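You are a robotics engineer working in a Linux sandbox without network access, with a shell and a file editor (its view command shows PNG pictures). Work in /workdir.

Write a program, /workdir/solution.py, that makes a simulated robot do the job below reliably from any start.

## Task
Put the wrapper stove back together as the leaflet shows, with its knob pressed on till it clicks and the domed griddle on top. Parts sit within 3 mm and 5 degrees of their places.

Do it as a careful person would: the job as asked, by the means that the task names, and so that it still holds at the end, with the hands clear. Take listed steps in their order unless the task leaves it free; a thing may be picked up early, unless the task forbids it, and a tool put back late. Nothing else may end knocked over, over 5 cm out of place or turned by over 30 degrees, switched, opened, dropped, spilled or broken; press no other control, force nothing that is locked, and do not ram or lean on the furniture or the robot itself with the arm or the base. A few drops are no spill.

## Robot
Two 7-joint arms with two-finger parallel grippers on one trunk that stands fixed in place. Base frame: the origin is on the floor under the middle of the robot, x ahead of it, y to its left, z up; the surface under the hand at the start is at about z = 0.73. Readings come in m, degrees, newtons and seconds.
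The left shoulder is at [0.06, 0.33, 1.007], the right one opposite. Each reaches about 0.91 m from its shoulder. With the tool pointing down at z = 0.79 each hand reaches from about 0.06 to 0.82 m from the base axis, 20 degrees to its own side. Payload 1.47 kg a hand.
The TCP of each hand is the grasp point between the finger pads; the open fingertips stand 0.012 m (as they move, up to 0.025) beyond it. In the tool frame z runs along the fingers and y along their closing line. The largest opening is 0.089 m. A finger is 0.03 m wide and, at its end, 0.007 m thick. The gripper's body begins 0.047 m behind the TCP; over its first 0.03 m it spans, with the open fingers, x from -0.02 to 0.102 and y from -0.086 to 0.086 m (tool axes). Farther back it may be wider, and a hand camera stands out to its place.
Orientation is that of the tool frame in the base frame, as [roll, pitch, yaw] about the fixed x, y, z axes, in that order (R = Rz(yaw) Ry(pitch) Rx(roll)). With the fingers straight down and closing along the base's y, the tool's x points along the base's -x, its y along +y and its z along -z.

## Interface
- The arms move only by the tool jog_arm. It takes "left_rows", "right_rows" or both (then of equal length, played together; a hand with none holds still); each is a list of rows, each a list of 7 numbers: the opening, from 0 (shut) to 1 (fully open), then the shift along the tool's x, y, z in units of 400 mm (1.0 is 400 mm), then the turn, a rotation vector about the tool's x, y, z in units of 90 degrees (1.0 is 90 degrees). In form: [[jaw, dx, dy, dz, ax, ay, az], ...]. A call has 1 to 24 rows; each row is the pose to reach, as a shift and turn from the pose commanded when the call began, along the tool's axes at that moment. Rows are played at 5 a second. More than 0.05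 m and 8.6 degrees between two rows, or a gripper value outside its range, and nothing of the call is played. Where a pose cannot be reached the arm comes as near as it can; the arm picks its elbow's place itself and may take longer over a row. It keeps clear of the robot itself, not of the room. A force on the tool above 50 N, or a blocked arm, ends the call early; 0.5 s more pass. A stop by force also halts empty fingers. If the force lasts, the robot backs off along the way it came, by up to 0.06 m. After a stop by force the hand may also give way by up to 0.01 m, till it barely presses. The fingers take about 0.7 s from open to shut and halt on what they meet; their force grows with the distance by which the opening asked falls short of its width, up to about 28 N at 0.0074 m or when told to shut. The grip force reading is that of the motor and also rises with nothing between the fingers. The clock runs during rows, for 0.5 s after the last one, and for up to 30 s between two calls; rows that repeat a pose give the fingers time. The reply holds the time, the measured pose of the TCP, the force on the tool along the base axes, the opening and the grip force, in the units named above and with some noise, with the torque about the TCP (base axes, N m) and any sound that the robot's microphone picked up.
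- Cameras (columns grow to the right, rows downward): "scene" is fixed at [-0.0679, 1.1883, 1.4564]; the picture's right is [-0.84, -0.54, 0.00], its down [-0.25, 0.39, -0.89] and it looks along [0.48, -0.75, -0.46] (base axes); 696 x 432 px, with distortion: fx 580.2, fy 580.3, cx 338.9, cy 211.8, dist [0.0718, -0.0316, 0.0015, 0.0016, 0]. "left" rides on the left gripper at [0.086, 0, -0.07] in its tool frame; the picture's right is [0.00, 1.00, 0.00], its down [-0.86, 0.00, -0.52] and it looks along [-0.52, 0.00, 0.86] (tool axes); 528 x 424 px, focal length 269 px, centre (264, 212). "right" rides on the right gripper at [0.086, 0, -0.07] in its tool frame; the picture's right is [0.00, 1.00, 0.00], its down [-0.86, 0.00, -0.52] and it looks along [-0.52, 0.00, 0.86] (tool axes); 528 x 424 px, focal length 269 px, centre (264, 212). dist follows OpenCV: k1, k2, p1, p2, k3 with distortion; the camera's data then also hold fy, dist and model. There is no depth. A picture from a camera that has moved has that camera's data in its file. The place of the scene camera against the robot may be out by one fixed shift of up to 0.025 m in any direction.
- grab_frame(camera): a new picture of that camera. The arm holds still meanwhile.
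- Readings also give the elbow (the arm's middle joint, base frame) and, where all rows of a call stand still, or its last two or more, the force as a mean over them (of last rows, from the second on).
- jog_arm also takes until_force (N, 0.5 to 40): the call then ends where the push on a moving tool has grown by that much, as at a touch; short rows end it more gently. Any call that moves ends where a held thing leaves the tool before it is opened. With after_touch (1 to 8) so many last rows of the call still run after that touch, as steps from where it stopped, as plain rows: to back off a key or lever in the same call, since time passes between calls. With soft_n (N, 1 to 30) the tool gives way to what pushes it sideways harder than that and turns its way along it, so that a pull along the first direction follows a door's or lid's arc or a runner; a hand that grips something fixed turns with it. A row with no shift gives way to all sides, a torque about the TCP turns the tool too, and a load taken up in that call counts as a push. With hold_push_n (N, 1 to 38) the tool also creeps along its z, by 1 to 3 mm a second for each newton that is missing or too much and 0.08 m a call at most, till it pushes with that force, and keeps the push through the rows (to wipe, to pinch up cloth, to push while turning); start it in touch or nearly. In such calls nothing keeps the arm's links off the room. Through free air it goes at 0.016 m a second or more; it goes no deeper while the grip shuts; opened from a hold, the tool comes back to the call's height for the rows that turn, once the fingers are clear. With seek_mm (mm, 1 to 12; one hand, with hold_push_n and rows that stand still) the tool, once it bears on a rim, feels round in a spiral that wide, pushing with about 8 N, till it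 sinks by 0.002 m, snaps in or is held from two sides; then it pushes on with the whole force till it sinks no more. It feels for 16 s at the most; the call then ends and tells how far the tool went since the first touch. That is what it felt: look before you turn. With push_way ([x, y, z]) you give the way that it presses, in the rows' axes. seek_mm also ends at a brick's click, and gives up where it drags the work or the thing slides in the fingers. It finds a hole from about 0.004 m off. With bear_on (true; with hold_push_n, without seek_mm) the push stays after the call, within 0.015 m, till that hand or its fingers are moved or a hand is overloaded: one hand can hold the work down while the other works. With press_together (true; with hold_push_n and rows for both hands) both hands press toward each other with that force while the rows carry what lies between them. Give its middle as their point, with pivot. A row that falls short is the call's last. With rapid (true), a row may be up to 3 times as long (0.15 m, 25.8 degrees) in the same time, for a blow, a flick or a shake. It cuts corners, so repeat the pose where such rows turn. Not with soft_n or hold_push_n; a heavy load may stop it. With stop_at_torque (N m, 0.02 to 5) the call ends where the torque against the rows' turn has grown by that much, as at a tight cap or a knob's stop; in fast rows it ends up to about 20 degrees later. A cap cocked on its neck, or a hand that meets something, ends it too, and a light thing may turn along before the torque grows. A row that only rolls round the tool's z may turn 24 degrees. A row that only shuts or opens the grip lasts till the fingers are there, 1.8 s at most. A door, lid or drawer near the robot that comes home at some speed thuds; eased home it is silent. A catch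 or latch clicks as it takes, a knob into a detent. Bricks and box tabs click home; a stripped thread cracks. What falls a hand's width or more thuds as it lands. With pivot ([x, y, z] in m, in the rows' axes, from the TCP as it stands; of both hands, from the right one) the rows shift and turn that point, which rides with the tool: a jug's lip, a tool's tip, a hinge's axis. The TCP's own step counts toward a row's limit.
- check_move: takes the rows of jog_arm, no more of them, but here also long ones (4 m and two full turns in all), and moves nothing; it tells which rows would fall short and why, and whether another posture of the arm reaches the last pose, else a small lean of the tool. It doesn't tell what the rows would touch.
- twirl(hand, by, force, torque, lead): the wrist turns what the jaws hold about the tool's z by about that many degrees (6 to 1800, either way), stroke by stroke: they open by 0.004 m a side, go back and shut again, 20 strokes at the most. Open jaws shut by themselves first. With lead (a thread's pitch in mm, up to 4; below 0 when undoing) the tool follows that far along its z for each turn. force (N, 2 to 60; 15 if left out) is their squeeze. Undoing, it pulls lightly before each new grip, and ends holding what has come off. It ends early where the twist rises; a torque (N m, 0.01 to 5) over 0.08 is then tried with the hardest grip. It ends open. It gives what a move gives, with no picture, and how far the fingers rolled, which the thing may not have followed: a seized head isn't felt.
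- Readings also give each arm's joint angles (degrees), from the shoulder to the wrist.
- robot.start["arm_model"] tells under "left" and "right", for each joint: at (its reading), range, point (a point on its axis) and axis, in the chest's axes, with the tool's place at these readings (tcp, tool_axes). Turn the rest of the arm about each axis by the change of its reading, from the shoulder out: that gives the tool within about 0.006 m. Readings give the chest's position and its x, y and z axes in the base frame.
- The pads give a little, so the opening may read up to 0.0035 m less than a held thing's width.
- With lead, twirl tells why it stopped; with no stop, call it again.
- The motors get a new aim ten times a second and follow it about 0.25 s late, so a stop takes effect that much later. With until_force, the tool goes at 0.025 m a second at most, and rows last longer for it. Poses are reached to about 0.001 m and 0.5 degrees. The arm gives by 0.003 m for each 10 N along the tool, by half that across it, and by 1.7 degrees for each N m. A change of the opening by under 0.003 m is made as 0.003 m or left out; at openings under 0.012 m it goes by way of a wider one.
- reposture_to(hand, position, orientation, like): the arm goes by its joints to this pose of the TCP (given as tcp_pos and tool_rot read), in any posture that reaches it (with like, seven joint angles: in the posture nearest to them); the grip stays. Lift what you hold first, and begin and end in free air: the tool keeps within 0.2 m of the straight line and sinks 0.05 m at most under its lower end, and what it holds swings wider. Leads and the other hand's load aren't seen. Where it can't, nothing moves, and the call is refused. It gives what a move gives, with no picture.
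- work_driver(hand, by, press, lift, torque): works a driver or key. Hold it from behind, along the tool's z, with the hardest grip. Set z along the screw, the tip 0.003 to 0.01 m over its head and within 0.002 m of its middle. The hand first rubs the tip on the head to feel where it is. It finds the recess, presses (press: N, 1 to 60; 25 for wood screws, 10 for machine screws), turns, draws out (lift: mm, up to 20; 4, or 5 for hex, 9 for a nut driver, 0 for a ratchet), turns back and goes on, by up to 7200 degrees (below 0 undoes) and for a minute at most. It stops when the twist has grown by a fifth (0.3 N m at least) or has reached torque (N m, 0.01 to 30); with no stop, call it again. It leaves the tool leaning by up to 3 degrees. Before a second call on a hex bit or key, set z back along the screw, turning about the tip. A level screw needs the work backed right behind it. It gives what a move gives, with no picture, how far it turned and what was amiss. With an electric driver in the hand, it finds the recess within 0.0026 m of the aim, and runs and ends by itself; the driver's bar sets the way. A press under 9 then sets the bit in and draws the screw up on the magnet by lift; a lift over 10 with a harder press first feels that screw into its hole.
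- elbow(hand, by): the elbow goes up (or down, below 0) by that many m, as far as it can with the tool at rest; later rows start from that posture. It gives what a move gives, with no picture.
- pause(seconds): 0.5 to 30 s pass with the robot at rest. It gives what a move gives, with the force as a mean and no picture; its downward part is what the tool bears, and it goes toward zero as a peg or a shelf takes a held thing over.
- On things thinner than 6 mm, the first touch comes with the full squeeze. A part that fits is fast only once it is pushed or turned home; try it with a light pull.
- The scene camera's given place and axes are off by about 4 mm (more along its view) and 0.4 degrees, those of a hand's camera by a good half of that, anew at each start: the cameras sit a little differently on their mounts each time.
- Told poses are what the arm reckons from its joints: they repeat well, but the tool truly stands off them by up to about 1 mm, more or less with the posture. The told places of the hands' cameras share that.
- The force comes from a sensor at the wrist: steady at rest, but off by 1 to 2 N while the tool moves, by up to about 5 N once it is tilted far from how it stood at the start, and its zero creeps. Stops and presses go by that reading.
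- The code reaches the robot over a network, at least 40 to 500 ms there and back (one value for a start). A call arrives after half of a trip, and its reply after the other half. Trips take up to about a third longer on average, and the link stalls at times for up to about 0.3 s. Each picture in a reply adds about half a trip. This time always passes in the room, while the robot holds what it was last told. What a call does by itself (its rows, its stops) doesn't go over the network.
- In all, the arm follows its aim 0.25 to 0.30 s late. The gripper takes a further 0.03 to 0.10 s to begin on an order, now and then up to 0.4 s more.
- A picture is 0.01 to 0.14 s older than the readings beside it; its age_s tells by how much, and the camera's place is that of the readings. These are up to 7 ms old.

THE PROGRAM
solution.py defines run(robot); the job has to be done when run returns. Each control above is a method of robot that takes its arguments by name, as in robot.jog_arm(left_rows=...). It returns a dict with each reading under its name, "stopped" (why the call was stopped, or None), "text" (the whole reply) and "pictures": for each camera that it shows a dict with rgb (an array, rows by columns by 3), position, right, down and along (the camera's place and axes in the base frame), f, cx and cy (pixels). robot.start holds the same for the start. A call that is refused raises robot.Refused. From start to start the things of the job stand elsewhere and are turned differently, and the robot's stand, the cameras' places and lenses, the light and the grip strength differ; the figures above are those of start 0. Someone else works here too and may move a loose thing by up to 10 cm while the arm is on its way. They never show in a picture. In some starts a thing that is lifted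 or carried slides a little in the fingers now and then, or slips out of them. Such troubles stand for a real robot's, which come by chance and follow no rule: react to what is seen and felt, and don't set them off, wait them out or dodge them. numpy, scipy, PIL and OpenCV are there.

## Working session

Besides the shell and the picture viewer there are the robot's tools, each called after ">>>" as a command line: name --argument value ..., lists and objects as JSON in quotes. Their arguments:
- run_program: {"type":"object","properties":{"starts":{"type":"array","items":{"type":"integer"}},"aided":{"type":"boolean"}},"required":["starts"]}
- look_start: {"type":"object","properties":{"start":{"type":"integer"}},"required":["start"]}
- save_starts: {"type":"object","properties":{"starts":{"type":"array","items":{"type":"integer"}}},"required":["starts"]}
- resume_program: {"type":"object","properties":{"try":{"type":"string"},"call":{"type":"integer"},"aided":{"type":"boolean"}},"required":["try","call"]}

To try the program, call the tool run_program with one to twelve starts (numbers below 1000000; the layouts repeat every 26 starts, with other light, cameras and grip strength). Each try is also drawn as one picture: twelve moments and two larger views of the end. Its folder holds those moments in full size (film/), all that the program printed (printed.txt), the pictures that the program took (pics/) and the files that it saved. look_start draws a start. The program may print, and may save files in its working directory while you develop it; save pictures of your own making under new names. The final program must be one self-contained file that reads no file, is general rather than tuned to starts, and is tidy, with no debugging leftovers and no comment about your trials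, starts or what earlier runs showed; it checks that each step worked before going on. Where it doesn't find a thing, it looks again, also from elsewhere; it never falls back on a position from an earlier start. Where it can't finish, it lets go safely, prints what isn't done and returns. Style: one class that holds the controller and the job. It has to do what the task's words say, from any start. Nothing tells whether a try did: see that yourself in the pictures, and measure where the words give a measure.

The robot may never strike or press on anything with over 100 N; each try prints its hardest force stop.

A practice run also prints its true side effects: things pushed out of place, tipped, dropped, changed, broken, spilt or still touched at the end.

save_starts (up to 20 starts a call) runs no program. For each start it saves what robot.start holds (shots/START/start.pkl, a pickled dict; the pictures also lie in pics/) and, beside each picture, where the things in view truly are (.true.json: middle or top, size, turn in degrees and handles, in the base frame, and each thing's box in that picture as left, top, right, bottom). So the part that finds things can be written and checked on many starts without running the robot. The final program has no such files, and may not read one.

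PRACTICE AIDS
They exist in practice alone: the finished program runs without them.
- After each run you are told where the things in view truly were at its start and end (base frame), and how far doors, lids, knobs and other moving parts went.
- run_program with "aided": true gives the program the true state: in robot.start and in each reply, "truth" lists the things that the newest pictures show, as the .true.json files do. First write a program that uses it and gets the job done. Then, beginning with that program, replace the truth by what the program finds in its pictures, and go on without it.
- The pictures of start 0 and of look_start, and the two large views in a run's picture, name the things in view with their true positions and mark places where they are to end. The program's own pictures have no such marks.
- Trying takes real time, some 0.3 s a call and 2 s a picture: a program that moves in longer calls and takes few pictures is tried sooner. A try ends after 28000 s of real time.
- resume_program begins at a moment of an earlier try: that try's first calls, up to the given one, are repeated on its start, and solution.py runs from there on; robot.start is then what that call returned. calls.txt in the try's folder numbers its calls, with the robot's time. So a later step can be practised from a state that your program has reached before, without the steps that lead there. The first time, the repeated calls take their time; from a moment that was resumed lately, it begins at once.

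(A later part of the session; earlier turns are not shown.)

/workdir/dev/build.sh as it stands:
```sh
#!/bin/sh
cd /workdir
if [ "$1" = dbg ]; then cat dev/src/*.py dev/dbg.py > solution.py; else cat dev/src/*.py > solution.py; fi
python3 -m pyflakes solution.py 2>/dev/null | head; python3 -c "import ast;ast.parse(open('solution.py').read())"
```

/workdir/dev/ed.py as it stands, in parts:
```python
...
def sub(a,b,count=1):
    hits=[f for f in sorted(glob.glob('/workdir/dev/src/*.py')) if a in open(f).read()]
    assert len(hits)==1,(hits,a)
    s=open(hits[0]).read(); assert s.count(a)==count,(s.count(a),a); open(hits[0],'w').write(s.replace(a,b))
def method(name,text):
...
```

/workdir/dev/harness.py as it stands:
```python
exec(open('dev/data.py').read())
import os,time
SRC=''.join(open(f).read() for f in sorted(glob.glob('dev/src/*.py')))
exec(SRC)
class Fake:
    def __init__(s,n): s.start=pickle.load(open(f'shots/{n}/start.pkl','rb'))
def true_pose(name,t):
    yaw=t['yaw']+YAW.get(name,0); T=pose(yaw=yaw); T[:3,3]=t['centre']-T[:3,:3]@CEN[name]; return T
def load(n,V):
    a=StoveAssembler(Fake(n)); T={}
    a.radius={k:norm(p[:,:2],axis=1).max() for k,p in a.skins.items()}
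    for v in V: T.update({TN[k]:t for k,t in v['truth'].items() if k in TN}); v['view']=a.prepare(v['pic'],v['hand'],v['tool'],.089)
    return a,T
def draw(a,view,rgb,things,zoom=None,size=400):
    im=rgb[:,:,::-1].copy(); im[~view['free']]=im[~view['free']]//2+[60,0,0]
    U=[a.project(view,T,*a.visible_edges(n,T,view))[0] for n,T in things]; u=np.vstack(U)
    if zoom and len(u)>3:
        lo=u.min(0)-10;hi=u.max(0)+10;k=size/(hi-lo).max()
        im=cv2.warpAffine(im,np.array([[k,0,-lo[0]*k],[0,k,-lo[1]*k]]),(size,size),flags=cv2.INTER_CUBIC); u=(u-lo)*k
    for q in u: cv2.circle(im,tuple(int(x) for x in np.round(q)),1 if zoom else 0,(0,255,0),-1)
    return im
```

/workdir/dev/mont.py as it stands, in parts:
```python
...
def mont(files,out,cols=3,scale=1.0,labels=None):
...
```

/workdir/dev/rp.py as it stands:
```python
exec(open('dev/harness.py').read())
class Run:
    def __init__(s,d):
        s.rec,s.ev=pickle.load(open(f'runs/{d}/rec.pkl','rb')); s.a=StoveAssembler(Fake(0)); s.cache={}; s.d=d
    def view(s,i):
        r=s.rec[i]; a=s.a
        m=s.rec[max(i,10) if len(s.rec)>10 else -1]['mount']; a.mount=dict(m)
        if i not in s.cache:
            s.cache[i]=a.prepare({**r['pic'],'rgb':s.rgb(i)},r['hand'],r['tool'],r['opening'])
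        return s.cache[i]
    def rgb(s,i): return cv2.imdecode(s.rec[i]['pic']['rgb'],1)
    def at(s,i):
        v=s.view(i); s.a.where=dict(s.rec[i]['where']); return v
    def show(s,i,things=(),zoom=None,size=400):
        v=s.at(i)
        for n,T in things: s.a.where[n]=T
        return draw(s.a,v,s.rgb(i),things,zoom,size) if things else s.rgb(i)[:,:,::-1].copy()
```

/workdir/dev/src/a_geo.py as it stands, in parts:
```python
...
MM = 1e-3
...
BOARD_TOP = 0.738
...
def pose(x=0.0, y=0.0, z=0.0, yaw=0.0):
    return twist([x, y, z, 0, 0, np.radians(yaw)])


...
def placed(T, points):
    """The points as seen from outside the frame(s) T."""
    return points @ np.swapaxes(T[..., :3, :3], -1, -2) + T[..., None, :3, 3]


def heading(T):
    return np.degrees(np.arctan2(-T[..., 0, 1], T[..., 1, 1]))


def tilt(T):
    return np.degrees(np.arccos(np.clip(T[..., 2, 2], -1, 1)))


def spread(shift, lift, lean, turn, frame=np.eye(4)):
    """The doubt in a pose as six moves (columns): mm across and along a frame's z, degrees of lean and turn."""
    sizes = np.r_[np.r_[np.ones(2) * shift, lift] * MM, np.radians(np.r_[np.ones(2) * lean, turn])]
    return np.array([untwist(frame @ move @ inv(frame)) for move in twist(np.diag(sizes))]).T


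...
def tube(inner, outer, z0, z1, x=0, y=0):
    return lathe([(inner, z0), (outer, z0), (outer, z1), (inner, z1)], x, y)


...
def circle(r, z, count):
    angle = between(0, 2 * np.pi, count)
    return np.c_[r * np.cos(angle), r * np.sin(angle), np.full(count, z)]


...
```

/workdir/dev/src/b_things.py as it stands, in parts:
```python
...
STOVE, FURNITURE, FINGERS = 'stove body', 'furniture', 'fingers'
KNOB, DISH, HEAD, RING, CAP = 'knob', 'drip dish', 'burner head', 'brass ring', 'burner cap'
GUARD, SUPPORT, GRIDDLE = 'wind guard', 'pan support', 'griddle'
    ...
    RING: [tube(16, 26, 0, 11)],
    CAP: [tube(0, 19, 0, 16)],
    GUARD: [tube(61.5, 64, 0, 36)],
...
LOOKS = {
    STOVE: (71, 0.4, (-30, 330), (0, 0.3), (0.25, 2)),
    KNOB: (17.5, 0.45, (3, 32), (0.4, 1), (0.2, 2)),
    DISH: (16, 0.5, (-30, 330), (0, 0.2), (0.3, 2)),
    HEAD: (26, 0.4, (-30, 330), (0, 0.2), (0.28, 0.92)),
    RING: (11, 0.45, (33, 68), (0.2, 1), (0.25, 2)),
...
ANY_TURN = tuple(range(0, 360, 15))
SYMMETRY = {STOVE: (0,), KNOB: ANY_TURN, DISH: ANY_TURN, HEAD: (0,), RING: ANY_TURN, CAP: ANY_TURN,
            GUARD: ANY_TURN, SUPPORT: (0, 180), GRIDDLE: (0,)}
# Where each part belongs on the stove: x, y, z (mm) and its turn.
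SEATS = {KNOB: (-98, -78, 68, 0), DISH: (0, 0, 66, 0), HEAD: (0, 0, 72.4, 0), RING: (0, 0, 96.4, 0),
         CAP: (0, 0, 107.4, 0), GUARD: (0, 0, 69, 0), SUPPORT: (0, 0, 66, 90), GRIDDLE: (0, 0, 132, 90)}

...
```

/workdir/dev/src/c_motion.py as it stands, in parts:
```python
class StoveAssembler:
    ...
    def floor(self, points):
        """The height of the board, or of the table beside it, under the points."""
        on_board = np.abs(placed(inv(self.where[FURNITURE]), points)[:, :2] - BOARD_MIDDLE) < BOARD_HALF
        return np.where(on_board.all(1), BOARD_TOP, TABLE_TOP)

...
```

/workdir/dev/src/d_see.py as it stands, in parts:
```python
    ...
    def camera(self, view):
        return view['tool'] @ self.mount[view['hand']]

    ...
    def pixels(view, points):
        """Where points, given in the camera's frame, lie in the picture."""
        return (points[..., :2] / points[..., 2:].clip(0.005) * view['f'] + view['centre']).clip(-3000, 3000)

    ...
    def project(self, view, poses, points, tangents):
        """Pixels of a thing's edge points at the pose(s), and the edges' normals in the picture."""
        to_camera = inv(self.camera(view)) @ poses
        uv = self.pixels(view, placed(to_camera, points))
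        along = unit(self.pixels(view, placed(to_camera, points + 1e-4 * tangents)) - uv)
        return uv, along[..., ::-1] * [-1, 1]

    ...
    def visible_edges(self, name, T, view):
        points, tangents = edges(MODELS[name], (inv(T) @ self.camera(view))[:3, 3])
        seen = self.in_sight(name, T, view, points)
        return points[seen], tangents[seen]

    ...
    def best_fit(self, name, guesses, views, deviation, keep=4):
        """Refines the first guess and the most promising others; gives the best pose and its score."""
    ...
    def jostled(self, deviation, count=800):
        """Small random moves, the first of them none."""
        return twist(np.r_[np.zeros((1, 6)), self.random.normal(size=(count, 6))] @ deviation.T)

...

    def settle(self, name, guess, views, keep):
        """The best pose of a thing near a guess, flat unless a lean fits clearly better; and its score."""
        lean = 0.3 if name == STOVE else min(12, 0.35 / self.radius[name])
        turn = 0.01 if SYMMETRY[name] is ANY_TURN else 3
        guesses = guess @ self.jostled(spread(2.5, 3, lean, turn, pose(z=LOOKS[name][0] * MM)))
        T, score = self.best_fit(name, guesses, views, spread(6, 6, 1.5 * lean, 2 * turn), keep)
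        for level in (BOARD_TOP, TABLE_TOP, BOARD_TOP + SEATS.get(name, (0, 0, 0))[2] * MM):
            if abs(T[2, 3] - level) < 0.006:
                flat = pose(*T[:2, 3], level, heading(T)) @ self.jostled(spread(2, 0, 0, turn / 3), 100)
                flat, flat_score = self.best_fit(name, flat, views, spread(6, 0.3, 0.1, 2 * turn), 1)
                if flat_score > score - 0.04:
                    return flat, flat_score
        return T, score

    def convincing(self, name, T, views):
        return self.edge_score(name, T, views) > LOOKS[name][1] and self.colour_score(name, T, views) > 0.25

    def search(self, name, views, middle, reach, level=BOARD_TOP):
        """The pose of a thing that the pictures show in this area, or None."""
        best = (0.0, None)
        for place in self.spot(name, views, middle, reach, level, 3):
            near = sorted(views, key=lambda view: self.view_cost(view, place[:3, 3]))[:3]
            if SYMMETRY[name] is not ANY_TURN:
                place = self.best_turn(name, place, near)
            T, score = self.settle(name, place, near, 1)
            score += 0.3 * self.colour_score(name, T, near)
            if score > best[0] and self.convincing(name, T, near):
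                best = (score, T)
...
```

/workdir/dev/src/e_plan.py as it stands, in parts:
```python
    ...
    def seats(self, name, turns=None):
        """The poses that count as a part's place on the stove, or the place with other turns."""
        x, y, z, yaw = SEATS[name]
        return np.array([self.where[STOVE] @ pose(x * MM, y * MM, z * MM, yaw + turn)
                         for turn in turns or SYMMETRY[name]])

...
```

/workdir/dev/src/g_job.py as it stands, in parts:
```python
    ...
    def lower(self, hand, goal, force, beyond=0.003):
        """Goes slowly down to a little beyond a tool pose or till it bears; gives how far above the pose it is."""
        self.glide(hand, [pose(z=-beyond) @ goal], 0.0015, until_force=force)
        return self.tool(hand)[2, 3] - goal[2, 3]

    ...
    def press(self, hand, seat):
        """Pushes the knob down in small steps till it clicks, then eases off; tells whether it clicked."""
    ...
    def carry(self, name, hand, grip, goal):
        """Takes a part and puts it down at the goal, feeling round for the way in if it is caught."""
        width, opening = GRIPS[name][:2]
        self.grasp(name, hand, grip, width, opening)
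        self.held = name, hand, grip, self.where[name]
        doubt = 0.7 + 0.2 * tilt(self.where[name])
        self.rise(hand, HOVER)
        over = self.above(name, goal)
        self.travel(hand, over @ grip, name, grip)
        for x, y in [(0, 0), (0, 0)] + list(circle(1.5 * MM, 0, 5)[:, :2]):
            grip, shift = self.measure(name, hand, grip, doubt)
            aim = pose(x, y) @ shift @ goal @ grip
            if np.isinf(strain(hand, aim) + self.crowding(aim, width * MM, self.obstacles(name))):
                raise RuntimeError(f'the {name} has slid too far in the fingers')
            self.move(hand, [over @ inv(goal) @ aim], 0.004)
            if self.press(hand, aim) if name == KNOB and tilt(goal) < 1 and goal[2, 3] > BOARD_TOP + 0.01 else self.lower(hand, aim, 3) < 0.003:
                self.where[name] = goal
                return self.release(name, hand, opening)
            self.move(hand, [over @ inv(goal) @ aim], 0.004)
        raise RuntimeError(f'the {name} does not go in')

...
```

```bash
cd /workdir && cat > dev/lg.sh <<'E'
#!/bin/sh
cd /workdir; cat runs/$1/log.txt | sed -e 's/the force on the tool changed by as much as was asked.*\[/touch [/' -e 's/  */ /g' -e 's/stopped in row/row/' | grep -v 'survey' | cut -c1-${2:-200}
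E
chmod +x dev/lg.sh; dev/lg.sh 015_start0
```

```text
[30 t105 p9] see knob right True sc 0.82 col 0.74 tilt 0 z 738.0 err [ 0.2 -0.9 -0. 0. 0. ]
[32 t110 p10] see knob right True sc 0.80 col 0.68 tilt 0 z 737.9 err [ 0. -0.9 -0.1 0. 0. ]
[32 t110 p10] CARRY knob right yaw 0>-15 pitch 0 [464. 94. 738.] > [541. -43. 806.]
[37 t125 p11] see knob right False sc -0.00 col 0.18 tilt 0 z 737.9 err [-11. -28.9 -0.1 0. 0. ]
[37 t125 p11] LETGO RuntimeError: the knob has been moved
[41 t131 p12] see knob right False sc -0.14 col 0.13 tilt 0 z 737.9 err [-11. -28.9 -0.1 0. 0. ]
[41 t131 p12] seek knob True [ 0.8 -1. -2.9 3.1 0. ]
[43 t135 p13] see knob right True sc 0.76 col 0.97 tilt 0 z 730.1 err [ 2.3 -1.2 -7.9 0. 0. ]
[45 t140 p14] see knob right True sc 0.73 col 0.66 tilt 0 z 737.8 err [-0.7 -1. -0.2 0. 0. ]
[45 t140 p14] CARRY knob left yaw 180>165 pitch 8 [474. 122. 738.] > [541. -43. 806.]
[52 t162 p15] see knob left True sc 0.64 col 0.71 tilt 0 z 737.9 err [-0.6 -0.7 -0.1 0. 0. ]
[55 t170 p15] lower gap -0.1 xy [-0.7 1. ] F [-0.1, -0.2, 0.0] w 0.0579
[59 t178 p16] held knob slide [ 0.2 -0.1 -1.9] [ 0.2 4.8 -2.8] sc 0.61 err [ 0.8 -0.4 1.4 4.1 0. ] stove [ 0.1 -0.6 0.2 0.1 0.1] rel [0.7 0.2]
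[61 t185 p16] lower gap -1.2 xy [0.9 0.1] F [0.7, -0.4, 0.2] w 0.0381
 call 71 ['heard: snap']
[76 t203 p16] press True 3.8:0 3.4:3 3.2:6 2.9:8 2.1:10 2.0:13 1.9:16 0.9:17 -0.7:18 -1.7:18 -3.8:17* -3.8:15 -3.8:11 -3.8:8 -3.8:5 -3.8:3 [1.6, -0.1, 2.8]
[80 t210 p17] see knob left True sc 0.76 col 0.74 tilt 0 z 806.0 err [ 0.1 -0.2 -0. 0. 0. ]
[83 t217 p18] see knob left True sc 0.72 col 0.70 tilt 0 z 805.8 err [-0.1 -0.2 -0.2 0. 0. ]
[83 t217 p18] seated knob True [-0.9 1.6 -0.2] tilt 0.0 yaw -15.0 TRUE off [-0. 0. -0. -0. -0.]
[85 t221 p19] see drip dish left True sc 0.83 col 0.98 tilt 0 z 737.7 err [ 0.1 0.3 -0.3 0. 0. ]
[87 t227 p20] see drip dish left True sc 0.75 col 0.98 tilt 0 z 737.8 err [-0.1 0.1 -0.2 0. 0. ]
[87 t227 p20] CARRY drip dish left yaw -120>-135 pitch 0 [505. 244. 738.] > [639. 36. 804.]
[90 t236 p21] see drip dish left True sc 0.79 col 0.98 tilt 0 z 738.4 err [-0.1 -0.5 0.4 0. 0. ]
[93 t244 p21] lower gap -0.1 xy [-0.4 -0. ] F [0.0, -0.3, 0.1] w 0.0221
[98 t255 p22] held drip dish slide [ 0.1 -0.4 0. ] [0.6 0.1 0.4] sc 0.82 err [ 0.1 -1. 0.7 -0.3 0. ] stove [ 0.2 -1.2 -0. 0.1 0.1] rel [-0.2 0.3]
 call 101 row 11 (left hand): touch []
[101 t266 p22] lower gap 0.5 xy [ 0.2 -0.1] F [-0.1, -0.2, 0.8] w 0.0045
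[105 t272 p23] see drip dish left True sc 0.80 col 0.98 tilt 5 z 802.6 err [-1.8 -0.6 -1.4 5.3 0. ]
[107 t278 p24] see drip dish left True sc 0.79 col 0.98 tilt 7 z 802.9 err [-2.3 0.8 -1.1 6.8 0. ]
[107 t278 p24] seated drip dish False [-1.9 1. -1.1] tilt 6.8 yaw -15.3 TRUE off [-0. -1. -0. -0. -0.]
[107 t278 p24] CARRY drip dish right yaw -15>-45 pitch 8 [637. 37. 803.] > [639. 36. 804.]
[113 t296 p25] see drip dish right True sc 0.58 col 0.92 tilt 11 z 794.3 err [-0.7 0.1 -9.8 10.7 0. ]
[116 t304 p25] lower gap 1.8 xy [ 0.2 -0.2] F [-1.0, -0.1, 1.6] w 0.0221
[120 t310 p26] held drip dish slide [-3.6 -0.4 -2.2] [0.7 9.4 1.1] sc 0.77 err [ 0.9 -0.6 -1.2 -0.3 0. ] stove [ 0.3 -1.4 -0.7 0. 0. ] rel [0.6 0.8]
 call 123 row 12 (right hand): touch []
[123 t321 p26] lower gap -0.9 xy [0.1 0.7] F [-0.2, 0.0, 0.5] w 0.0045
[127 t328 p27] see drip dish right True sc 0.83 col 0.98 tilt 0 z 803.3 err [-0.2 -1.3 -0.7 0.1 0. ]
[129 t333 p28] see drip dish right True sc 0.68 col 0.98 tilt 0 z 803.0 err [-0.2 -1.1 -1. 0.1 0. ]
[129 t333 p28] seated drip dish True [-1.7 0.3 -1. ] tilt 0.1 yaw -44.6 TRUE off [-1. 0. -0. -0. -0.]
[131 t338 p29] see burner head right True sc 0.61 col 0.99 tilt 0 z 737.9 err [-0.6 -0.6 -0.1 0. 0.1]
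[133 t343 p30] see burner head right True sc 0.61 col 0.99 tilt 0 z 737.9 err [-0.5 -0.5 -0.1 0. 0.2]
[133 t343 p30] CARRY burner head right yaw 171>-30 pitch 8 [ 602. -167. 738.] > [639. 36. 810.]
[136 t351 p31] see burner head right True sc 0.60 col 0.92 tilt 0 z 737.5 err [-0.5 -0.5 -0.5 0. 0.1]
[139 t360 p31] lower gap 0.7 xy [ 0.1 -0.1] F [-0.3, 0.3, -0.1] w 0.0675
[144 t371 p32] held burner head slide [-0.3 -0. 1.1] [-0.2 -0.4 -0.5] sc 0.59 err [ 0.2 -0.7 -1.3 -0.4 -0.6] stove [ 0.1 -1.4 -0.8 0.1 0.1] rel [0.1 0.7]
 call 147 row 7 (right hand): touch []
[147 t381 p32] lower gap 0.3 xy [-0. -0.2] F [-0.6, 0.2, 0.2] w 0.0477
[151 t388 p33] see burner head right True sc 0.67 col 0.93 tilt 0 z 810.3 err [ 0.1 -1.3 -0.7 0. -0.3]
[153 t393 p34] see burner head right True sc 0.77 col 0.99 tilt 0 z 810.6 err [-0.2 -1.2 -0.4 0. -0.4]
[153 t393 p34] seated burner head True [-1.3 0.1 0.2] tilt 0.0 yaw -0.6 TRUE off [-0.5 0. 0.6 -0. -0. ]
[155 t398 p35] see brass ring right True sc 0.81 col 0.91 tilt 0 z 730.1 err [-1.2 -3. -7.4 0. 0. ]
[157 t403 p36] see brass ring right True sc 0.80 col 0.73 tilt 5 z 736.9 err [-0.3 -0.8 -0.6 5.3 0. ]
[157 t403 p36] CARRY brass ring left yaw 45>45 pitch 0 [441. -80. 737.] > [639. 36. 834.]
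[164 t423 p37] see brass ring left True sc 0.73 col 0.70 tilt 0 z 737.9 err [ 0.1 -0.3 0.4 0. 0. ]
[167 t431 p37] lower gap -0.4 xy [-0.1 0.4] F [0.9, -0.4, 0.8] w 0.0717
[172 t442 p38] held brass ring slide [-1. 0. 1.6] [-0.1 -0.4 -8.5] sc 0.67 err [ 1.4 1.1 -1.5 -0.8 0. ] stove [ 0.5 -0.3 -0.2 0.1 0. ] rel [1. 1.4]
 call 175 row 4 (left hand): touch []
[175 t451 p38] lower gap -0.6 xy [0.5 0.7] F [1.5, 0.4, 1.4] w 0.0518
[179 t457 p39] see brass ring left True sc 0.83 col 0.78 tilt 0 z 834.3 err [ 0.8 0.5 -0.2 0. 0. ]
[181 t462 p40] see brass ring left True sc 0.84 col 0.78 tilt 0 z 834.4 err [ 0.3 0.5 -0.1 0. 0. ]
[181 t462 p40] seated brass ring True [-1.3 0.9 -0. ] tilt 0.0 yaw -1.5 TRUE off [-1. -1. 0.1 -0. -0. ]
[186 t476 p41] see burner cap right True sc 0.80 col 0.47 tilt 11 z 736.6 err [-1.2 -0.4 -1.6 11. 0. ]
[188 t481 p42] see burner cap right True sc 0.78 col 0.59 tilt 7 z 734.1 err [-1.1 -1.1 -3.9 6.9 0. ]
[188 t481 p42] CARRY burner cap right yaw -120>-105 pitch 8 [ 507. -330. 734.] > [639. 36. 845.]
[191 t488 p43] see burner cap right True sc 0.71 col 0.72 tilt 18 z 733.6 err [-1.4 -1.9 -4.8 17.7 0. ]
[194 t496 p43] lower gap 1.1 xy [0.6 0.3] F [-1.6, 0.4, 2.6] w 0.0579
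[199 t509 p44] held burner cap slide [5.4 0.2 1.5] [ 0.2 -2.8 1.6] sc 0.50 err [ 1.1 4.7 -2.7 -15.2 0. ] stove [ 0.4 -1.8 -0.9 0.1 0.2] rel [0.7 6.5]
 call 201 row 15 (right hand): touch []
[201 t515 p44] lower gap 6.5 xy [-0.5 0.8] F [-1.0, 0.9, 0.4] w 0.0378
[203 t517 p45] held burner cap slide [ 1.9 -0. -3.2] [ 0.1 4.2 -2.9] sc 0.49 err [ 1.8 7.4 1.9 -15.9 0. ] stove [-0. -1.7 -1.2 0.1 0.1] rel [1.8 9.1]
[203 t517 p45] LETGO RuntimeError: the burner cap has slid too far in the fingers
 call 207 row 18 (right hand): touch []
[207 t536 p45] lower gap 3.8 xy [-0.2 0.3] F [-0.8, -0.1, -0.1] w 0.0378
[213 t546 p46] see burner cap right True sc 0.83 col 0.45 tilt 22 z 736.6 err [-1.6 -1. -1.9 21.9 0. ]
[215 t551 p47] see burner cap right True sc 0.79 col 0.64 tilt 9 z 734.6 err [-1.1 -0.7 -3.5 9. 0. ]
[215 t551 p47] CARRY burner cap right yaw -154>-135 pitch 8 [ 505. -330. 735.] > [639. 36. 845.]
[218 t558 p48] see burner cap right True sc 0.80 col 0.69 tilt 3 z 735.0 err [-1.1 -1.4 -3. 3.5 0. ]
[221 t566 p48] lower gap -0.2 xy [0.5 0.4] F [-0.5, 0.3, 0.0] w 0.0579
[226 t579 p49] held burner cap slide [-1.3 -0.1 1.3] [ 0.4 -0.9 -2.9] sc 0.70 err [-1.6 -3. -5.2 -2.2 0. ] stove [ 1.5 -2. -0.3 0. 0.2] rel [-3.2 -1. ]
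 call 228 row 15 (right hand): touch []
[228 t585 p49] lower gap 5.2 xy [-0.5 0.5] F [-1.3, 0.3, -0.1] w 0.0378
[230 t587 p50] held burner cap slide [ 0.1 0. -0.1] [0. 0.1 0.1] sc 0.66 err [-2.2 -2.2 -5.1 -1.5 0. ] stove [ 1.5 -1.7 -0.6 0. 0.3] rel [-3.6 -0.5]
 call 232 row 14 (right hand): touch []
[232 t592 p50] lower gap 6.0 xy [-0.3 -0.1] F [-1.4, 0.1, -0.4] w 0.0378
[234 t594 p51] held burner cap slide [ 0. 0. -0.1] [-0. 0. -0.1] sc 0.69 err [-2. -2.7 -4.6 -2.8 0. ] stove [ 0.4 -1.9 -0.9 0.1 0.2] rel [-2.4 -0.8]
 call 236 row 13 (right hand): touch []
[236 t600 p51] lower gap 6.8 xy [0.2 0.3] F [-0.2, 0.3, 0.1] w 0.0378
[238 t602 p52] held burner cap slide [-0. 0. -0.] [-0. 0. -0.1] sc 0.71 err [-1.9 -2.9 -4.9 -2.7 0. ] stove [ 1.5 -1.4 -0.5 0. 0.3] rel [-3.4 -1.5]
 call 240 row 13 (right hand): touch []
[240 t608 p52] lower gap 6.6 xy [0.2 0.2] F [-0.3, 0.2, 0.4] w 0.0378
[242 t610 p53] held burner cap slide [ 0.1 -0. -0.1] [-0. -0. -0.1] sc 0.65 err [-1.2 -2. -5. -2.7 0. ] stove [ 1.3 -1.6 -0.6 0. 0.2] rel [-2.5 -0.4]
 call 244 row 14 (right hand): touch []
[244 t616 p53] lower gap 4.9 xy [ 0.1 -0.5] F [-0.8, 0.5, 0.0] w 0.0378
[246 t618 p54] held burner cap slide [-0. -0. -0.] [-0. 0.1 -0. ] sc 0.65 err [-2. -2.1 -5.2 -2.8 0. ] stove [-0.1 -1.4 -1.5 0. 0.1] rel [-1.9 -0.7]
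 call 248 row 16 (right hand): touch []
[248 t624 p54] lower gap 4.5 xy [-0.5 0.3] F [-0.5, 0.5, -0.8] w 0.0378
[250 t626 p55] held burner cap slide [-0. -0. -0.] [-0. 0. 0.] sc 0.70 err [-2. -3. -5.5 -2.8 0. ] stove [ 1.4 -1.7 -0.7 0. 0.3] rel [-3.4 -1.2]
 call 252 row 14 (right hand): touch []
[252 t632 p55] lower gap 6.1 xy [-1.3 0. ] F [-1.1, -0.3, -0.1] w 0.0378
[253 t634 p55] LETGO RuntimeError: the burner cap does not go in
 call 257 row 20 (right hand): touch []
[257 t652 p55] lower gap -0.1 xy [0.5 0. ] F [-0.5, 0.3, 0.0] w 0.0378
[263 t662 p56] see burner cap right True sc 0.83 col 0.48 tilt 11 z 736.1 err [-0.8 -0.4 -2. 10.5 0. ]
[265 t667 p57] see burner cap right True sc 0.78 col 0.74 tilt 7 z 734.4 err [-1.4 -0.4 -3.6 7.2 0. ]
[265 t667 p57] CARRY burner cap right yaw -169>-135 pitch 8 [ 506. -330. 734.] > [639. 36. 845.]
[268 t675 p58] see burner cap right True sc 0.63 col 0.69 tilt 6 z 734.0 err [-1.5 -0.6 -4. 6.4 0. ]
[271 t683 p58] lower gap 0.1 xy [-0. 1.1] F [-0.1, 0.5, 0.3] w 0.0576
[276 t696 p59] held burner cap slide [-4.2 -0.1 2.3] [ 0.1 0.6 -0.8] sc 0.47 err [-2.8 -2.9 -7.5 -5.4 0. ] stove [ 0.7 -1.7 -0.7 0.1 0.3] rel [-3.5 -1.2]
 call 278 row 15 (right hand): touch []
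[278 t702 p59] lower gap 5.8 xy [0.5 0.1] F [-0.1, 0.8, 0.7] w 0.0381
[280 t704 p60] held burner cap slide [ 0.1 -0. -0.2] [0. 0.3 0.1] sc 0.43 err [-2.4 -4. -8.4 -5.7 0. ] stove [ 0.2 -2.1 -2. 0.1 0.1] rel [-2.5 -1.9]
 call 282 row 13 (right hand): touch []
[282 t710 p60] lower gap 7.0 xy [-0.1 0.1] F [0.3, 0.5, 1.0] w 0.0381
[284 t712 p61] held burner cap slide [-2.4 -0.1 -3.5] [-1. 9.2 3.1] sc 0.54 err [-1.5 -1.8 -5. 3.5 0. ] stove [ 1.6 -1.8 -0.2 0. 0.2] rel [-3.1 0.1]
[284 t712 p61] LETGO RuntimeError: the burner cap has slid too far in the fingers
 call 288 row 21 (right hand): touch []
[288 t732 p61] lower gap 0.0 xy [ 0.4 -0.2] F [-0.8, 0.6, 0.0] w 0.0381
[294 t742 p62] see burner cap right True sc 0.83 col 0.42 tilt 11 z 736.3 err [-0.9 -0.7 -1.9 11. 0. ]
[296 t746 p63] see burner cap right True sc 0.77 col 0.76 tilt 8 z 734.5 err [-1.5 -0.6 -3.6 7.8 0. ]
[296 t746 p63] CARRY burner cap right yaw 160>-165 pitch 8 [ 506. -330. 734.] > [639. 36. 845.]
[299 t754 p64] see burner cap right True sc 0.70 col 0.71 tilt 13 z 733.6 err [-2.2 -0.5 -4.6 12.7 0. ]
[302 t762 p64] lower gap -0.2 xy [ 0. -0.6] F [-0.1, 0.7, 0.3] w 0.0582
[307 t775 p65] held burner cap slide [ 4.4 -0.2 2.8] [-0.6 -9.2 -2.8] sc 0.43 err [ 1.9 -1. -4.5 -3.6 0. ] stove [-0.3 -1.5 -1.1 0. 0.1] rel [2.2 0.6]
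 call 309 row 16 (right hand): touch []
[309 t782 p65] lower gap 2.1 xy [0.3 0.4] F [-0.2, 0.5, 0.6] w 0.0381
[313 t788 p66] see burner cap right True sc 0.80 col 0.41 tilt 0 z 845.3 err [-0.4 -0.3 -0.7 0. 0. ]
[316 t794 p67] see burner cap right True sc 0.79 col 0.41 tilt 0 z 845.2 err [-0.3 -0.6 -0.8 0. 0. ]
[316 t794 p67] seated burner cap True [-0.9 -0.2 -0.2] tilt 0.0 yaw 30.0 TRUE off [-0. -1. 0.6 -0. -0. ]
[321 t806 p68] see wind guard left True sc 0.91 col 0.50 tilt 5 z 735.2 err [ 0.1 0.6 -0.8 0.2 0. ]
[323 t812 p69] see wind guard left True sc 0.91 col 0.45 tilt 6 z 735.6 err [-0.2 0.5 -0.5 0.5 0. ]
[323 t812 p69] CARRY wind guard left yaw 135>60 pitch 8 [454. 463. 736.] > [639. 36. 807.]
[327 t820 p70] see wind guard left True sc 0.90 col 0.60 tilt 5 z 735.0 err [-0.4 0.5 -1. 0.2 0. ]
[330 t828 p70] lower gap -0.1 xy [-0.3 -0.1] F [0.5, 0.4, 0.2] w 0.0221
[335 t840 p71] held wind guard slide [-0.2 0.2 -0.4] [ 0.3 0.3 -0.4] sc 0.87 err [ 0.8 -0.6 -0.6 -0.6 0. ] stove [ 0.5 -0.2 -0.2 0.1 0.1] rel [ 0.4 -0.4]
 call 337 row 19 (left hand): touch []
[337 t847 p71] lower gap 0.7 xy [-0.4 0.1] F [0.8, 0.2, 1.1] w 0.0048
[341 t853 p72] see wind guard left True sc 0.92 col 0.65 tilt 0 z 807.0 err [ 0.5 1. -1. 0. 0. ]
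[343 t859 p73] see wind guard left True sc 0.95 col 0.46 tilt 0 z 807.4 err [-0.1 0.4 -0.6 0. 0. ]
[343 t859 p73] seated wind guard True [-1.6 1.8 0.4] tilt 0.0 yaw -75.0 TRUE off [-1. 0. 1. -0. -0.]
[345 t865 p74] see pan support left True sc 0.79 col 0.72 tilt 0 z 738.1 err [-0.2 0.1 0.1 0. 0. ]
[347 t872 p75] see pan support left True sc 0.77 col 0.60 tilt 0 z 738.2 err [-0. -0.4 0.2 0. 0. ]
[347 t872 p75] CARRY pan support left yaw -39>-135 pitch 0 [748. 416. 738.] > [639. 36. 804.]
[351 t886 p76] see pan support left True sc 0.66 col 0.73 tilt 0 z 740.7 err [ 0.4 -0.1 2.7 0.2 0. ]
[354 t898 p76] lower gap 0.2 xy [ 0.2 -0. ] F [0.3, -0.1, 0.4] w 0.0701
[358 t907 p77] held pan support slide [ 0. -0.3 0.8] [0.1 0.1 0.3] sc 0.75 err [-0.2 -0.7 2.7 0.3 -0.1] stove [ 0.5 -1.2 -0.1 0. 0. ] rel [-0.7 0.5]
 call 361 row 15 (left hand): touch []
[361 t919 p77] lower gap 2.1 xy [ 0. -0.3] F [1.3, -0.8, -3.3] w 0.0541
[365 t925 p78] see pan support left True sc 0.75 col 0.58 tilt 0 z 804.1 err [ 0.3 -0.9 0.1 0. 0. ]
[368 t934 p79] see pan support left True sc 0.73 col 0.59 tilt 0 z 804.1 err [ 0.2 -0.6 0.1 0. -0. ]
[368 t934 p79] seated pan support True [0.8 0.3 0.1] tilt 0.0 yaw 179.8 TRUE off [-0. 0. -0. -0. 0.]
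[373 t948 p80] see griddle right True sc 0.85 col 0.93 tilt 4 z 733.5 err [-0.6 -2.1 -2.6 -0.2 0.6]
[375 t954 p81] see griddle right True sc 0.84 col 0.89 tilt 5 z 734.5 err [-0.8 -0.8 -0.7 1.3 -0.1]
[375 t954 p81] CARRY griddle right yaw 97>105 pitch 0 [ 746. -366. 734.] > [639. 36. 870.]
[379 t967 p82] see griddle right True sc 0.69 col 0.86 tilt 5 z 735.5 err [-0.9 -0.8 -0.3 0.6 0.1]
[382 t975 p82] lower gap 0.3 xy [-0.2 -0.3] F [0.1, 0.7, 0.2] w 0.089
[387 t988 p83] held griddle slide [ 0.3 -0.1 0.4] [ 0.2 -0.4 -0.5] sc 0.58 err [-0.1 0.2 -0.3 -0.6 -0.1] stove [ 1.1 -1.1 -0.5 0. 0.1] rel [-1.3 1.3]
 call 389 row 17 (right hand): touch []
[389 t995 p83] lower gap 2.3 xy [ 0. -0.1] F [-0.6, 0.8, -1.8] w 0.0819
[393 t1002 p84] see griddle right True sc 0.84 col 0.87 tilt 0 z 870.1 err [ 0.6 0.8 -1.9 0. -0.1]
[396 t1012 p85] see griddle right True sc 0.83 col 0.86 tilt 1 z 870.0 err [ 0.5 -0.3 -1. 1.1 0.5]
[396 t1012 p85] seated griddle False [-0.8 -0.5 0. ] tilt 1.1 yaw 104.3 TRUE off [-50. -67.5 2. -0. 104. ]
[396 t1012 p85] CARRY griddle left yaw -75>-180 pitch 0 [639. 35. 870.] > [639. 36. 870.]
[403 t1034 p86] see griddle left True sc 0.75 col 0.85 tilt 0 z 871.4 err [ 1. -0.6 -0.3 0.3 0.4]
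[406 t1044 p86] lower gap -0.6 xy [-0.1 -0.2] F [0.9, -0.3, -0.1] w 0.0883
[410 t1052 p87] held griddle slide [ 0.7 0.3 -0.4] [-0.6 -3.2 0.3] sc 0.62 err [-2.3 -0. 0.7 3.2 -0.3] stove [-0.1 -0.6 0.1 0. 0.1] rel [-2.2 0.6]
 call 412 row 15 (left hand): touch []
[412 t1059 p87] lower gap 4.7 xy [0. 0.6] F [0.6, -0.3, -2.2] w 0.0819
[414 t1061 p88] held griddle slide [-0. 0.1 0. ] [ 0.1 0.2 -0.5] sc 0.62 err [-0.8 -0.3 0.9 -1.5 0.4] stove [ 0.3 -1. 0.1 0. 0.1] rel [-1. 0.7]
 call 416 row 16 (left hand): touch []
[416 t1067 p88] lower gap 4.5 xy [-0.8 0.6] F [0.8, -0.1, -2.9] w 0.0819
[418 t1069 p89] held griddle slide [ 0.1 0. -0.1] [ 0.1 -0.1 -0.1] sc 0.65 err [-1.1 -0.8 1.3 -1.6 0.1] stove [ 1.4 -1.1 0.2 0. 0.1] rel [-2.5 0.3]
 call 420 row 16 (left hand): touch []
[420 t1076 p89] lower gap 4.0 xy [-0.2 -0.6] F [0.6, -0.8, -1.8] w 0.0819
[422 t1078 p90] held griddle slide [0. 0. 0.] [ 0.1 -0.1 0.1] sc 0.65 err [-1.5 -0.8 0.7 -1.4 -0. ] stove [ 0.1 -1.1 0.1 0. 0.1] rel [-1.6 0.4]
 call 424 row 14 (left hand): touch []
[424 t1084 p90] lower gap 4.4 xy [0.2 0.4] F [1.0, -0.8, -3.3] w 0.0819
[426 t1086 p91] held griddle slide [ 0.1 0.1 -0.1] [ 0. -0.1 -0.1] sc 0.66 err [-1. -1.1 1. -1.7 0.4] stove [ 1.3 -1.3 0.2 0. 0.1] rel [-2.3 0.2]
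 call 428 row 17 (left hand): touch []
[428 t1093 p91] lower gap 3.6 xy [-0.4 0.3] F [0.8, -0.2, -2.3] w 0.0819
[430 t1095 p92] held griddle slide [0.1 0. 0. ] [ 0.1 -0.3 -0.1] sc 0.69 err [-1.2 -0.4 0.8 -0.5 0.3] stove [-0. -0.9 0.1 0. 0.1] rel [-1.1 0.5]
 call 432 row 17 (left hand): touch []
[432 t1101 p92] lower gap 3.6 xy [0.2 0.1] F [1.3, -0.6, -2.2] w 0.0819
[434 t1103 p93] held griddle slide [-0.9 -0.1 1. ] [-0.5 -0.3 -0.4] sc 0.67 err [-0.9 -1. 1.4 -0.6 0.6] stove [ 0.1 -0.9 0.1 0. 0.1] rel [-1. -0.1]
 call 436 row 17 (left hand): touch []
[436 t1110 p93] lower gap 3.2 xy [-0.1 0. ] F [0.7, -0.5, -3.1] w 0.0819
[437 t1112 p93] LETGO RuntimeError: the griddle does not go in
 call 439 row 16 (left hand): touch []
[439 t1120 p93] lower gap 2.0 xy [-0.2 0.7] F [1.1, 0.1, -2.0] w 0.0819
[445 t1131 p94] see griddle left True sc 0.83 col 0.91 tilt 0 z 870.2 err [ 0.8 -1.3 -1.8 0. 0.8]
[447 t1137 p95] see griddle left True sc 0.78 col 0.88 tilt 0 z 870.5 err [ 0.2 -0.9 -1.4 0.1 0.7]
[447 t1137 p95] seated griddle False [-0.2 -1.4 0.5] tilt 0.1 yaw 104.5 TRUE off [-49. -66.5 2. -0. 104. ]
[447 t1137 p95] CARRY griddle left yaw -75>-180 pitch 8 [640. 35. 871.] > [639. 36. 870.]
[450 t1146 p96] see griddle left True sc 0.72 col 0.90 tilt 0 z 870.8 err [ 0.4 -0.8 -1.1 0.1 0.6]
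[453 t1155 p96] lower gap -0.2 xy [0.3 0.2] F [1.4, -0.4, 0.1] w 0.089
[457 t1164 p97] held griddle slide [ 0.2 -0.2 -0.3] [-0.4 -1.4 0.1] sc 0.74 err [-2. 0.2 0.7 1. 0. ] stove [ 2.3 -0.9 0.5 0. 0.1] rel [-4.3 1.1]
 call 459 row 16 (left hand): touch []
[459 t1171 p97] lower gap 2.9 xy [-1. 0.6] F [-0.1, 0.9, -2.9] w 0.0819
[463 t1178 p98] see griddle left True sc 0.85 col 0.84 tilt 0 z 870.2 err [-0.1 -0.6 -1.8 0. -0. ]
[465 t1183 p99] see griddle left True sc 0.84 col 0.86 tilt 0 z 870.2 err [ 0.1 -0.3 -1.7 0. -0. ]
[465 t1183 p99] seated griddle True [ 0.6 -2.5 0.2] tilt 0.0 yaw -0.2 TRUE off [ 3. -0.5 2. -0. -0. ]
[465 t1183 p99] LETGO NoneType: None
[469 t1195 p99] END 177.865747414
```

```bash
cd /workdir && cat >> dev/rp.py <<'E'
def zoom(R,i,name,T=None,size=390,gam=.6,dots=True):
    v=R.at(i); T=true_pose(name,R.rec[i]['truth'][name]) if T is None else T; R.a.where[name]=T
    u=R.a.pixels(v,placed(inv(R.a.camera(v))@T,R.a.skins[name])).clip(0,[528,424]); lo=u.min(0)-6;hi=u.max(0)+6;k=size/(hi-lo).max()
    im=cv2.warpAffine(R.rgb(i)[:,:,::-1],np.array([[k,0,-lo[0]*k],[0,k,-lo[1]*k]]),(size,size),flags=cv2.INTER_CUBIC)
    im=(255*(im/255.)**gam).astype(np.uint8)
    if dots:
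        for q in (R.a.project(v,T,*R.a.visible_edges(name,T,v))[0]-lo)*k: cv2.circle(im,tuple(int(x) for x in np.round(q)),1,(0,255,0),-1)
    return im
E
python3 - <<'E'
exec(open('dev/rp.py').read())
R=Run('015_start0'); L=[(41,CAP),(43,CAP),(49,CAP),(66,CAP),(21,DISH),(23,DISH),(24,DISH),(22,DISH),(37,RING),(38,RING),(32,HEAD),(34,HEAD)]
mont([zoom(R,i,n,gam=.4 if n==CAP else .9) for i,n in L],'pics/m.png',4,1,[str(l) for l in L])
E
```

```text
(no output)
```

View /workdir/pics/m.png

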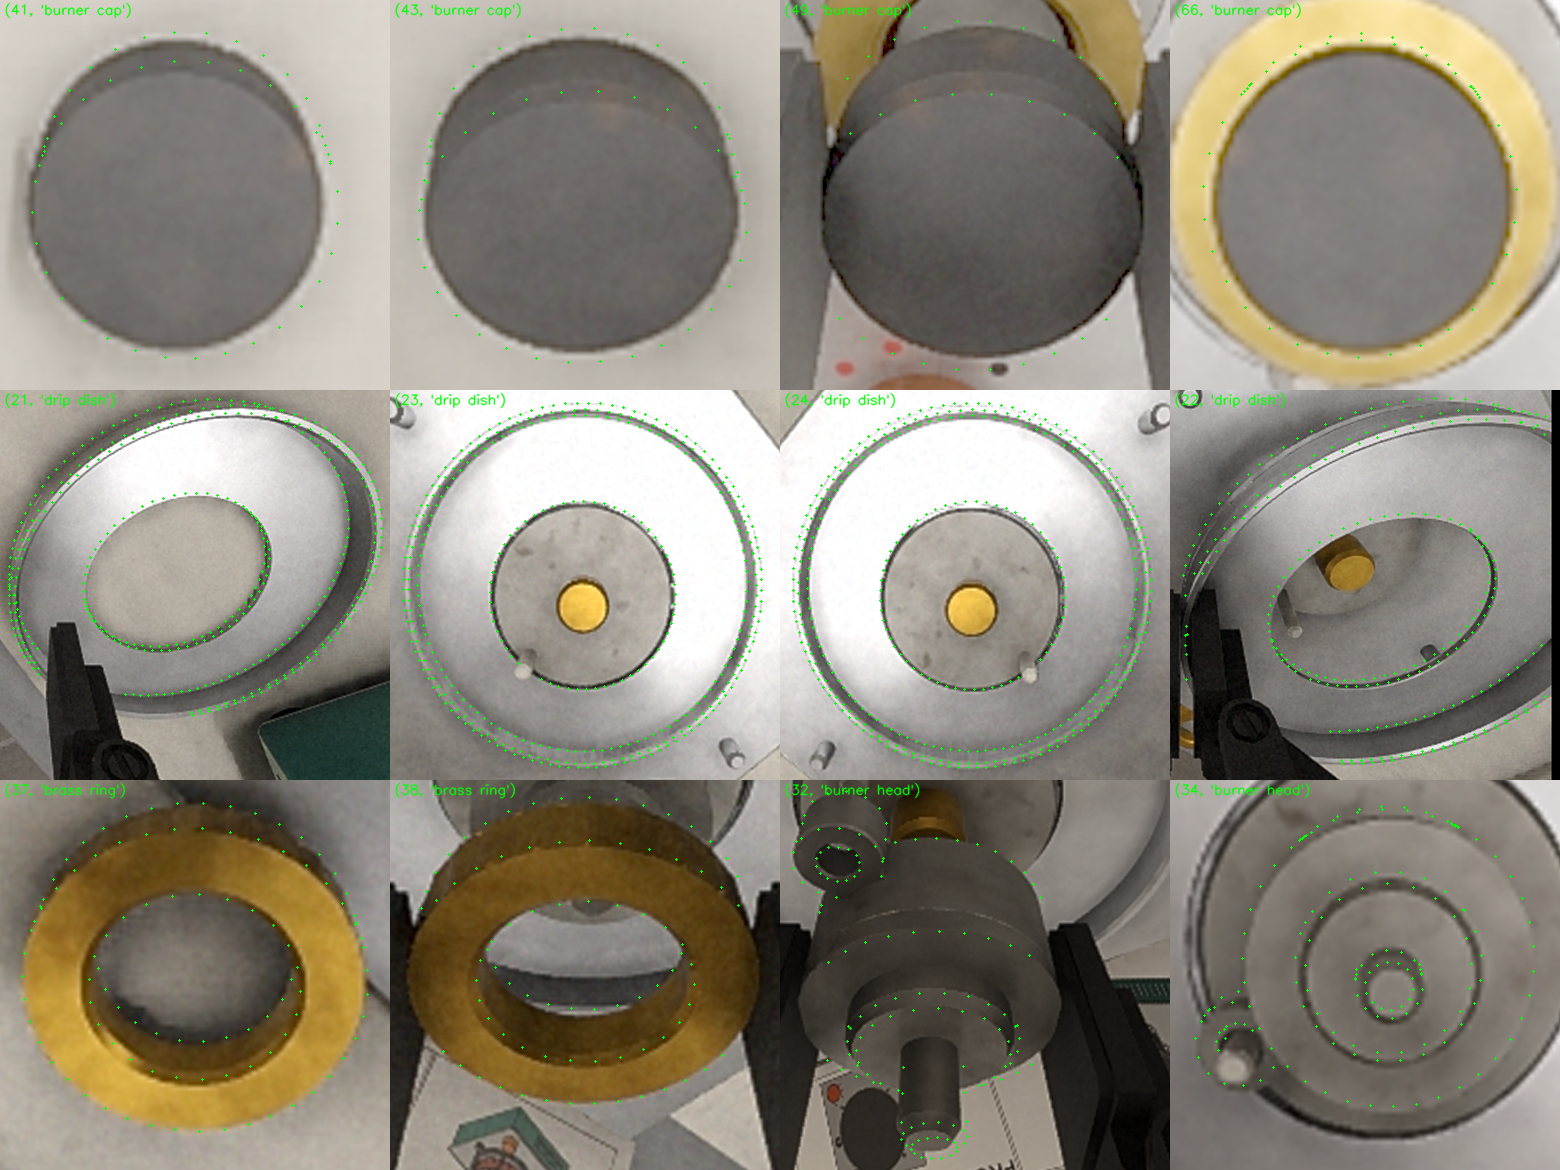

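```bash
cd /workdir && python3 - <<'E'
import sys; sys.path.insert(0,'/workdir/dev'); from ed import *
sub('''HEAD: (0, 0, 72.4, 0), RING: (0, 0, 96.4, 0),
         CAP: (0, 0, 107.4, 0), GUARD: (0, 0, 69, 0), SUPPORT: (0, 0, 66, 90), GRIDDLE: (0, 0, 132, 90)}''','''HEAD: (0, 0, 72.6, 0), RING: (0, 0, 96.6, 0),
         CAP: (0, 0, 107.8, 0), GUARD: (0, 0, 69.6, 0), SUPPORT: (0, 0, 66, 90), GRIDDLE: (0, 0, 133.6, 90)}''')
sub("CAP: [tube(0, 19, 0, 16)]","CAP: [tube(0, 18.5, 0, 15.8)]")
method('settle','''    def settle(self, name, guess, views, keep):
        """The best pose of a thing near a guess, flat unless a lean fits clearly better; and its score."""
        lean = 0.3 if name == STOVE else min(12, 0.35 / self.radius[name])
        turn = 0.01 if SYMMETRY[name] is ANY_TURN else 3
        guesses = guess @ self.jostled(spread(2.5, 3, lean, turn, pose(z=LOOKS[name][0] * MM)))
        T, score = self.best_fit(name, guesses, views, spread(6, 6, 1.5 * lean, 2 * turn), keep)
        level, slack = self.bed(name, T)
        if abs(T[2, 3] - level) < 0.015:
            eye = self.camera(views[-1])[:3, 3]
            middle = placed(T, np.array([[0, 0, LOOKS[name][0] * MM]]))[0]
            middle += (level + LOOKS[name][0] * MM - middle[2]) * (middle - eye) / (middle - eye)[2]
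            guesses = pose(*middle[:2], level, heading(T)) @ self.jostled(spread(2, 0, 0, turn / 3), 200)
            flat, flat_score = self.best_fit(name, guesses, views, spread(6, 0.3, 0.1, 2 * turn), 2)
            if flat_score > score - slack:
                return flat, flat_score
        return T, score

    def bed(self, name, T):
        """The level that a thing would lie flat on at a pose, and how much worse that may fit than a lean."""
        if name == STOVE:
            return BOARD_TOP, 0.1
        seat = self.seats(name)[0]
        if norm(seat[:2, 3] - T[:2, 3]) < 0.006:
            return seat[2, 3], 0.06
        levels = self.floor(placed(T, circle(0.008, 0, 8) + [0.033 * (name == GRIDDLE), 0, 0]))
        return levels.max(), 0.12 if levels.min() == BOARD_TOP else 0.02
''')
sub("self.press(hand, aim) if name == KNOB and tilt(goal) < 1 and goal[2, 3] > BOARD_TOP + 0.01 else self.lower(hand, aim, 3) < 0.003:","self.press(hand, aim) if name == KNOB and goal[2, 3] > BOARD_TOP + 0.01 else self.lower(hand, aim, 3) < 0.0035:")
E
dev/build.sh dbg
```

```text
(no output)
```

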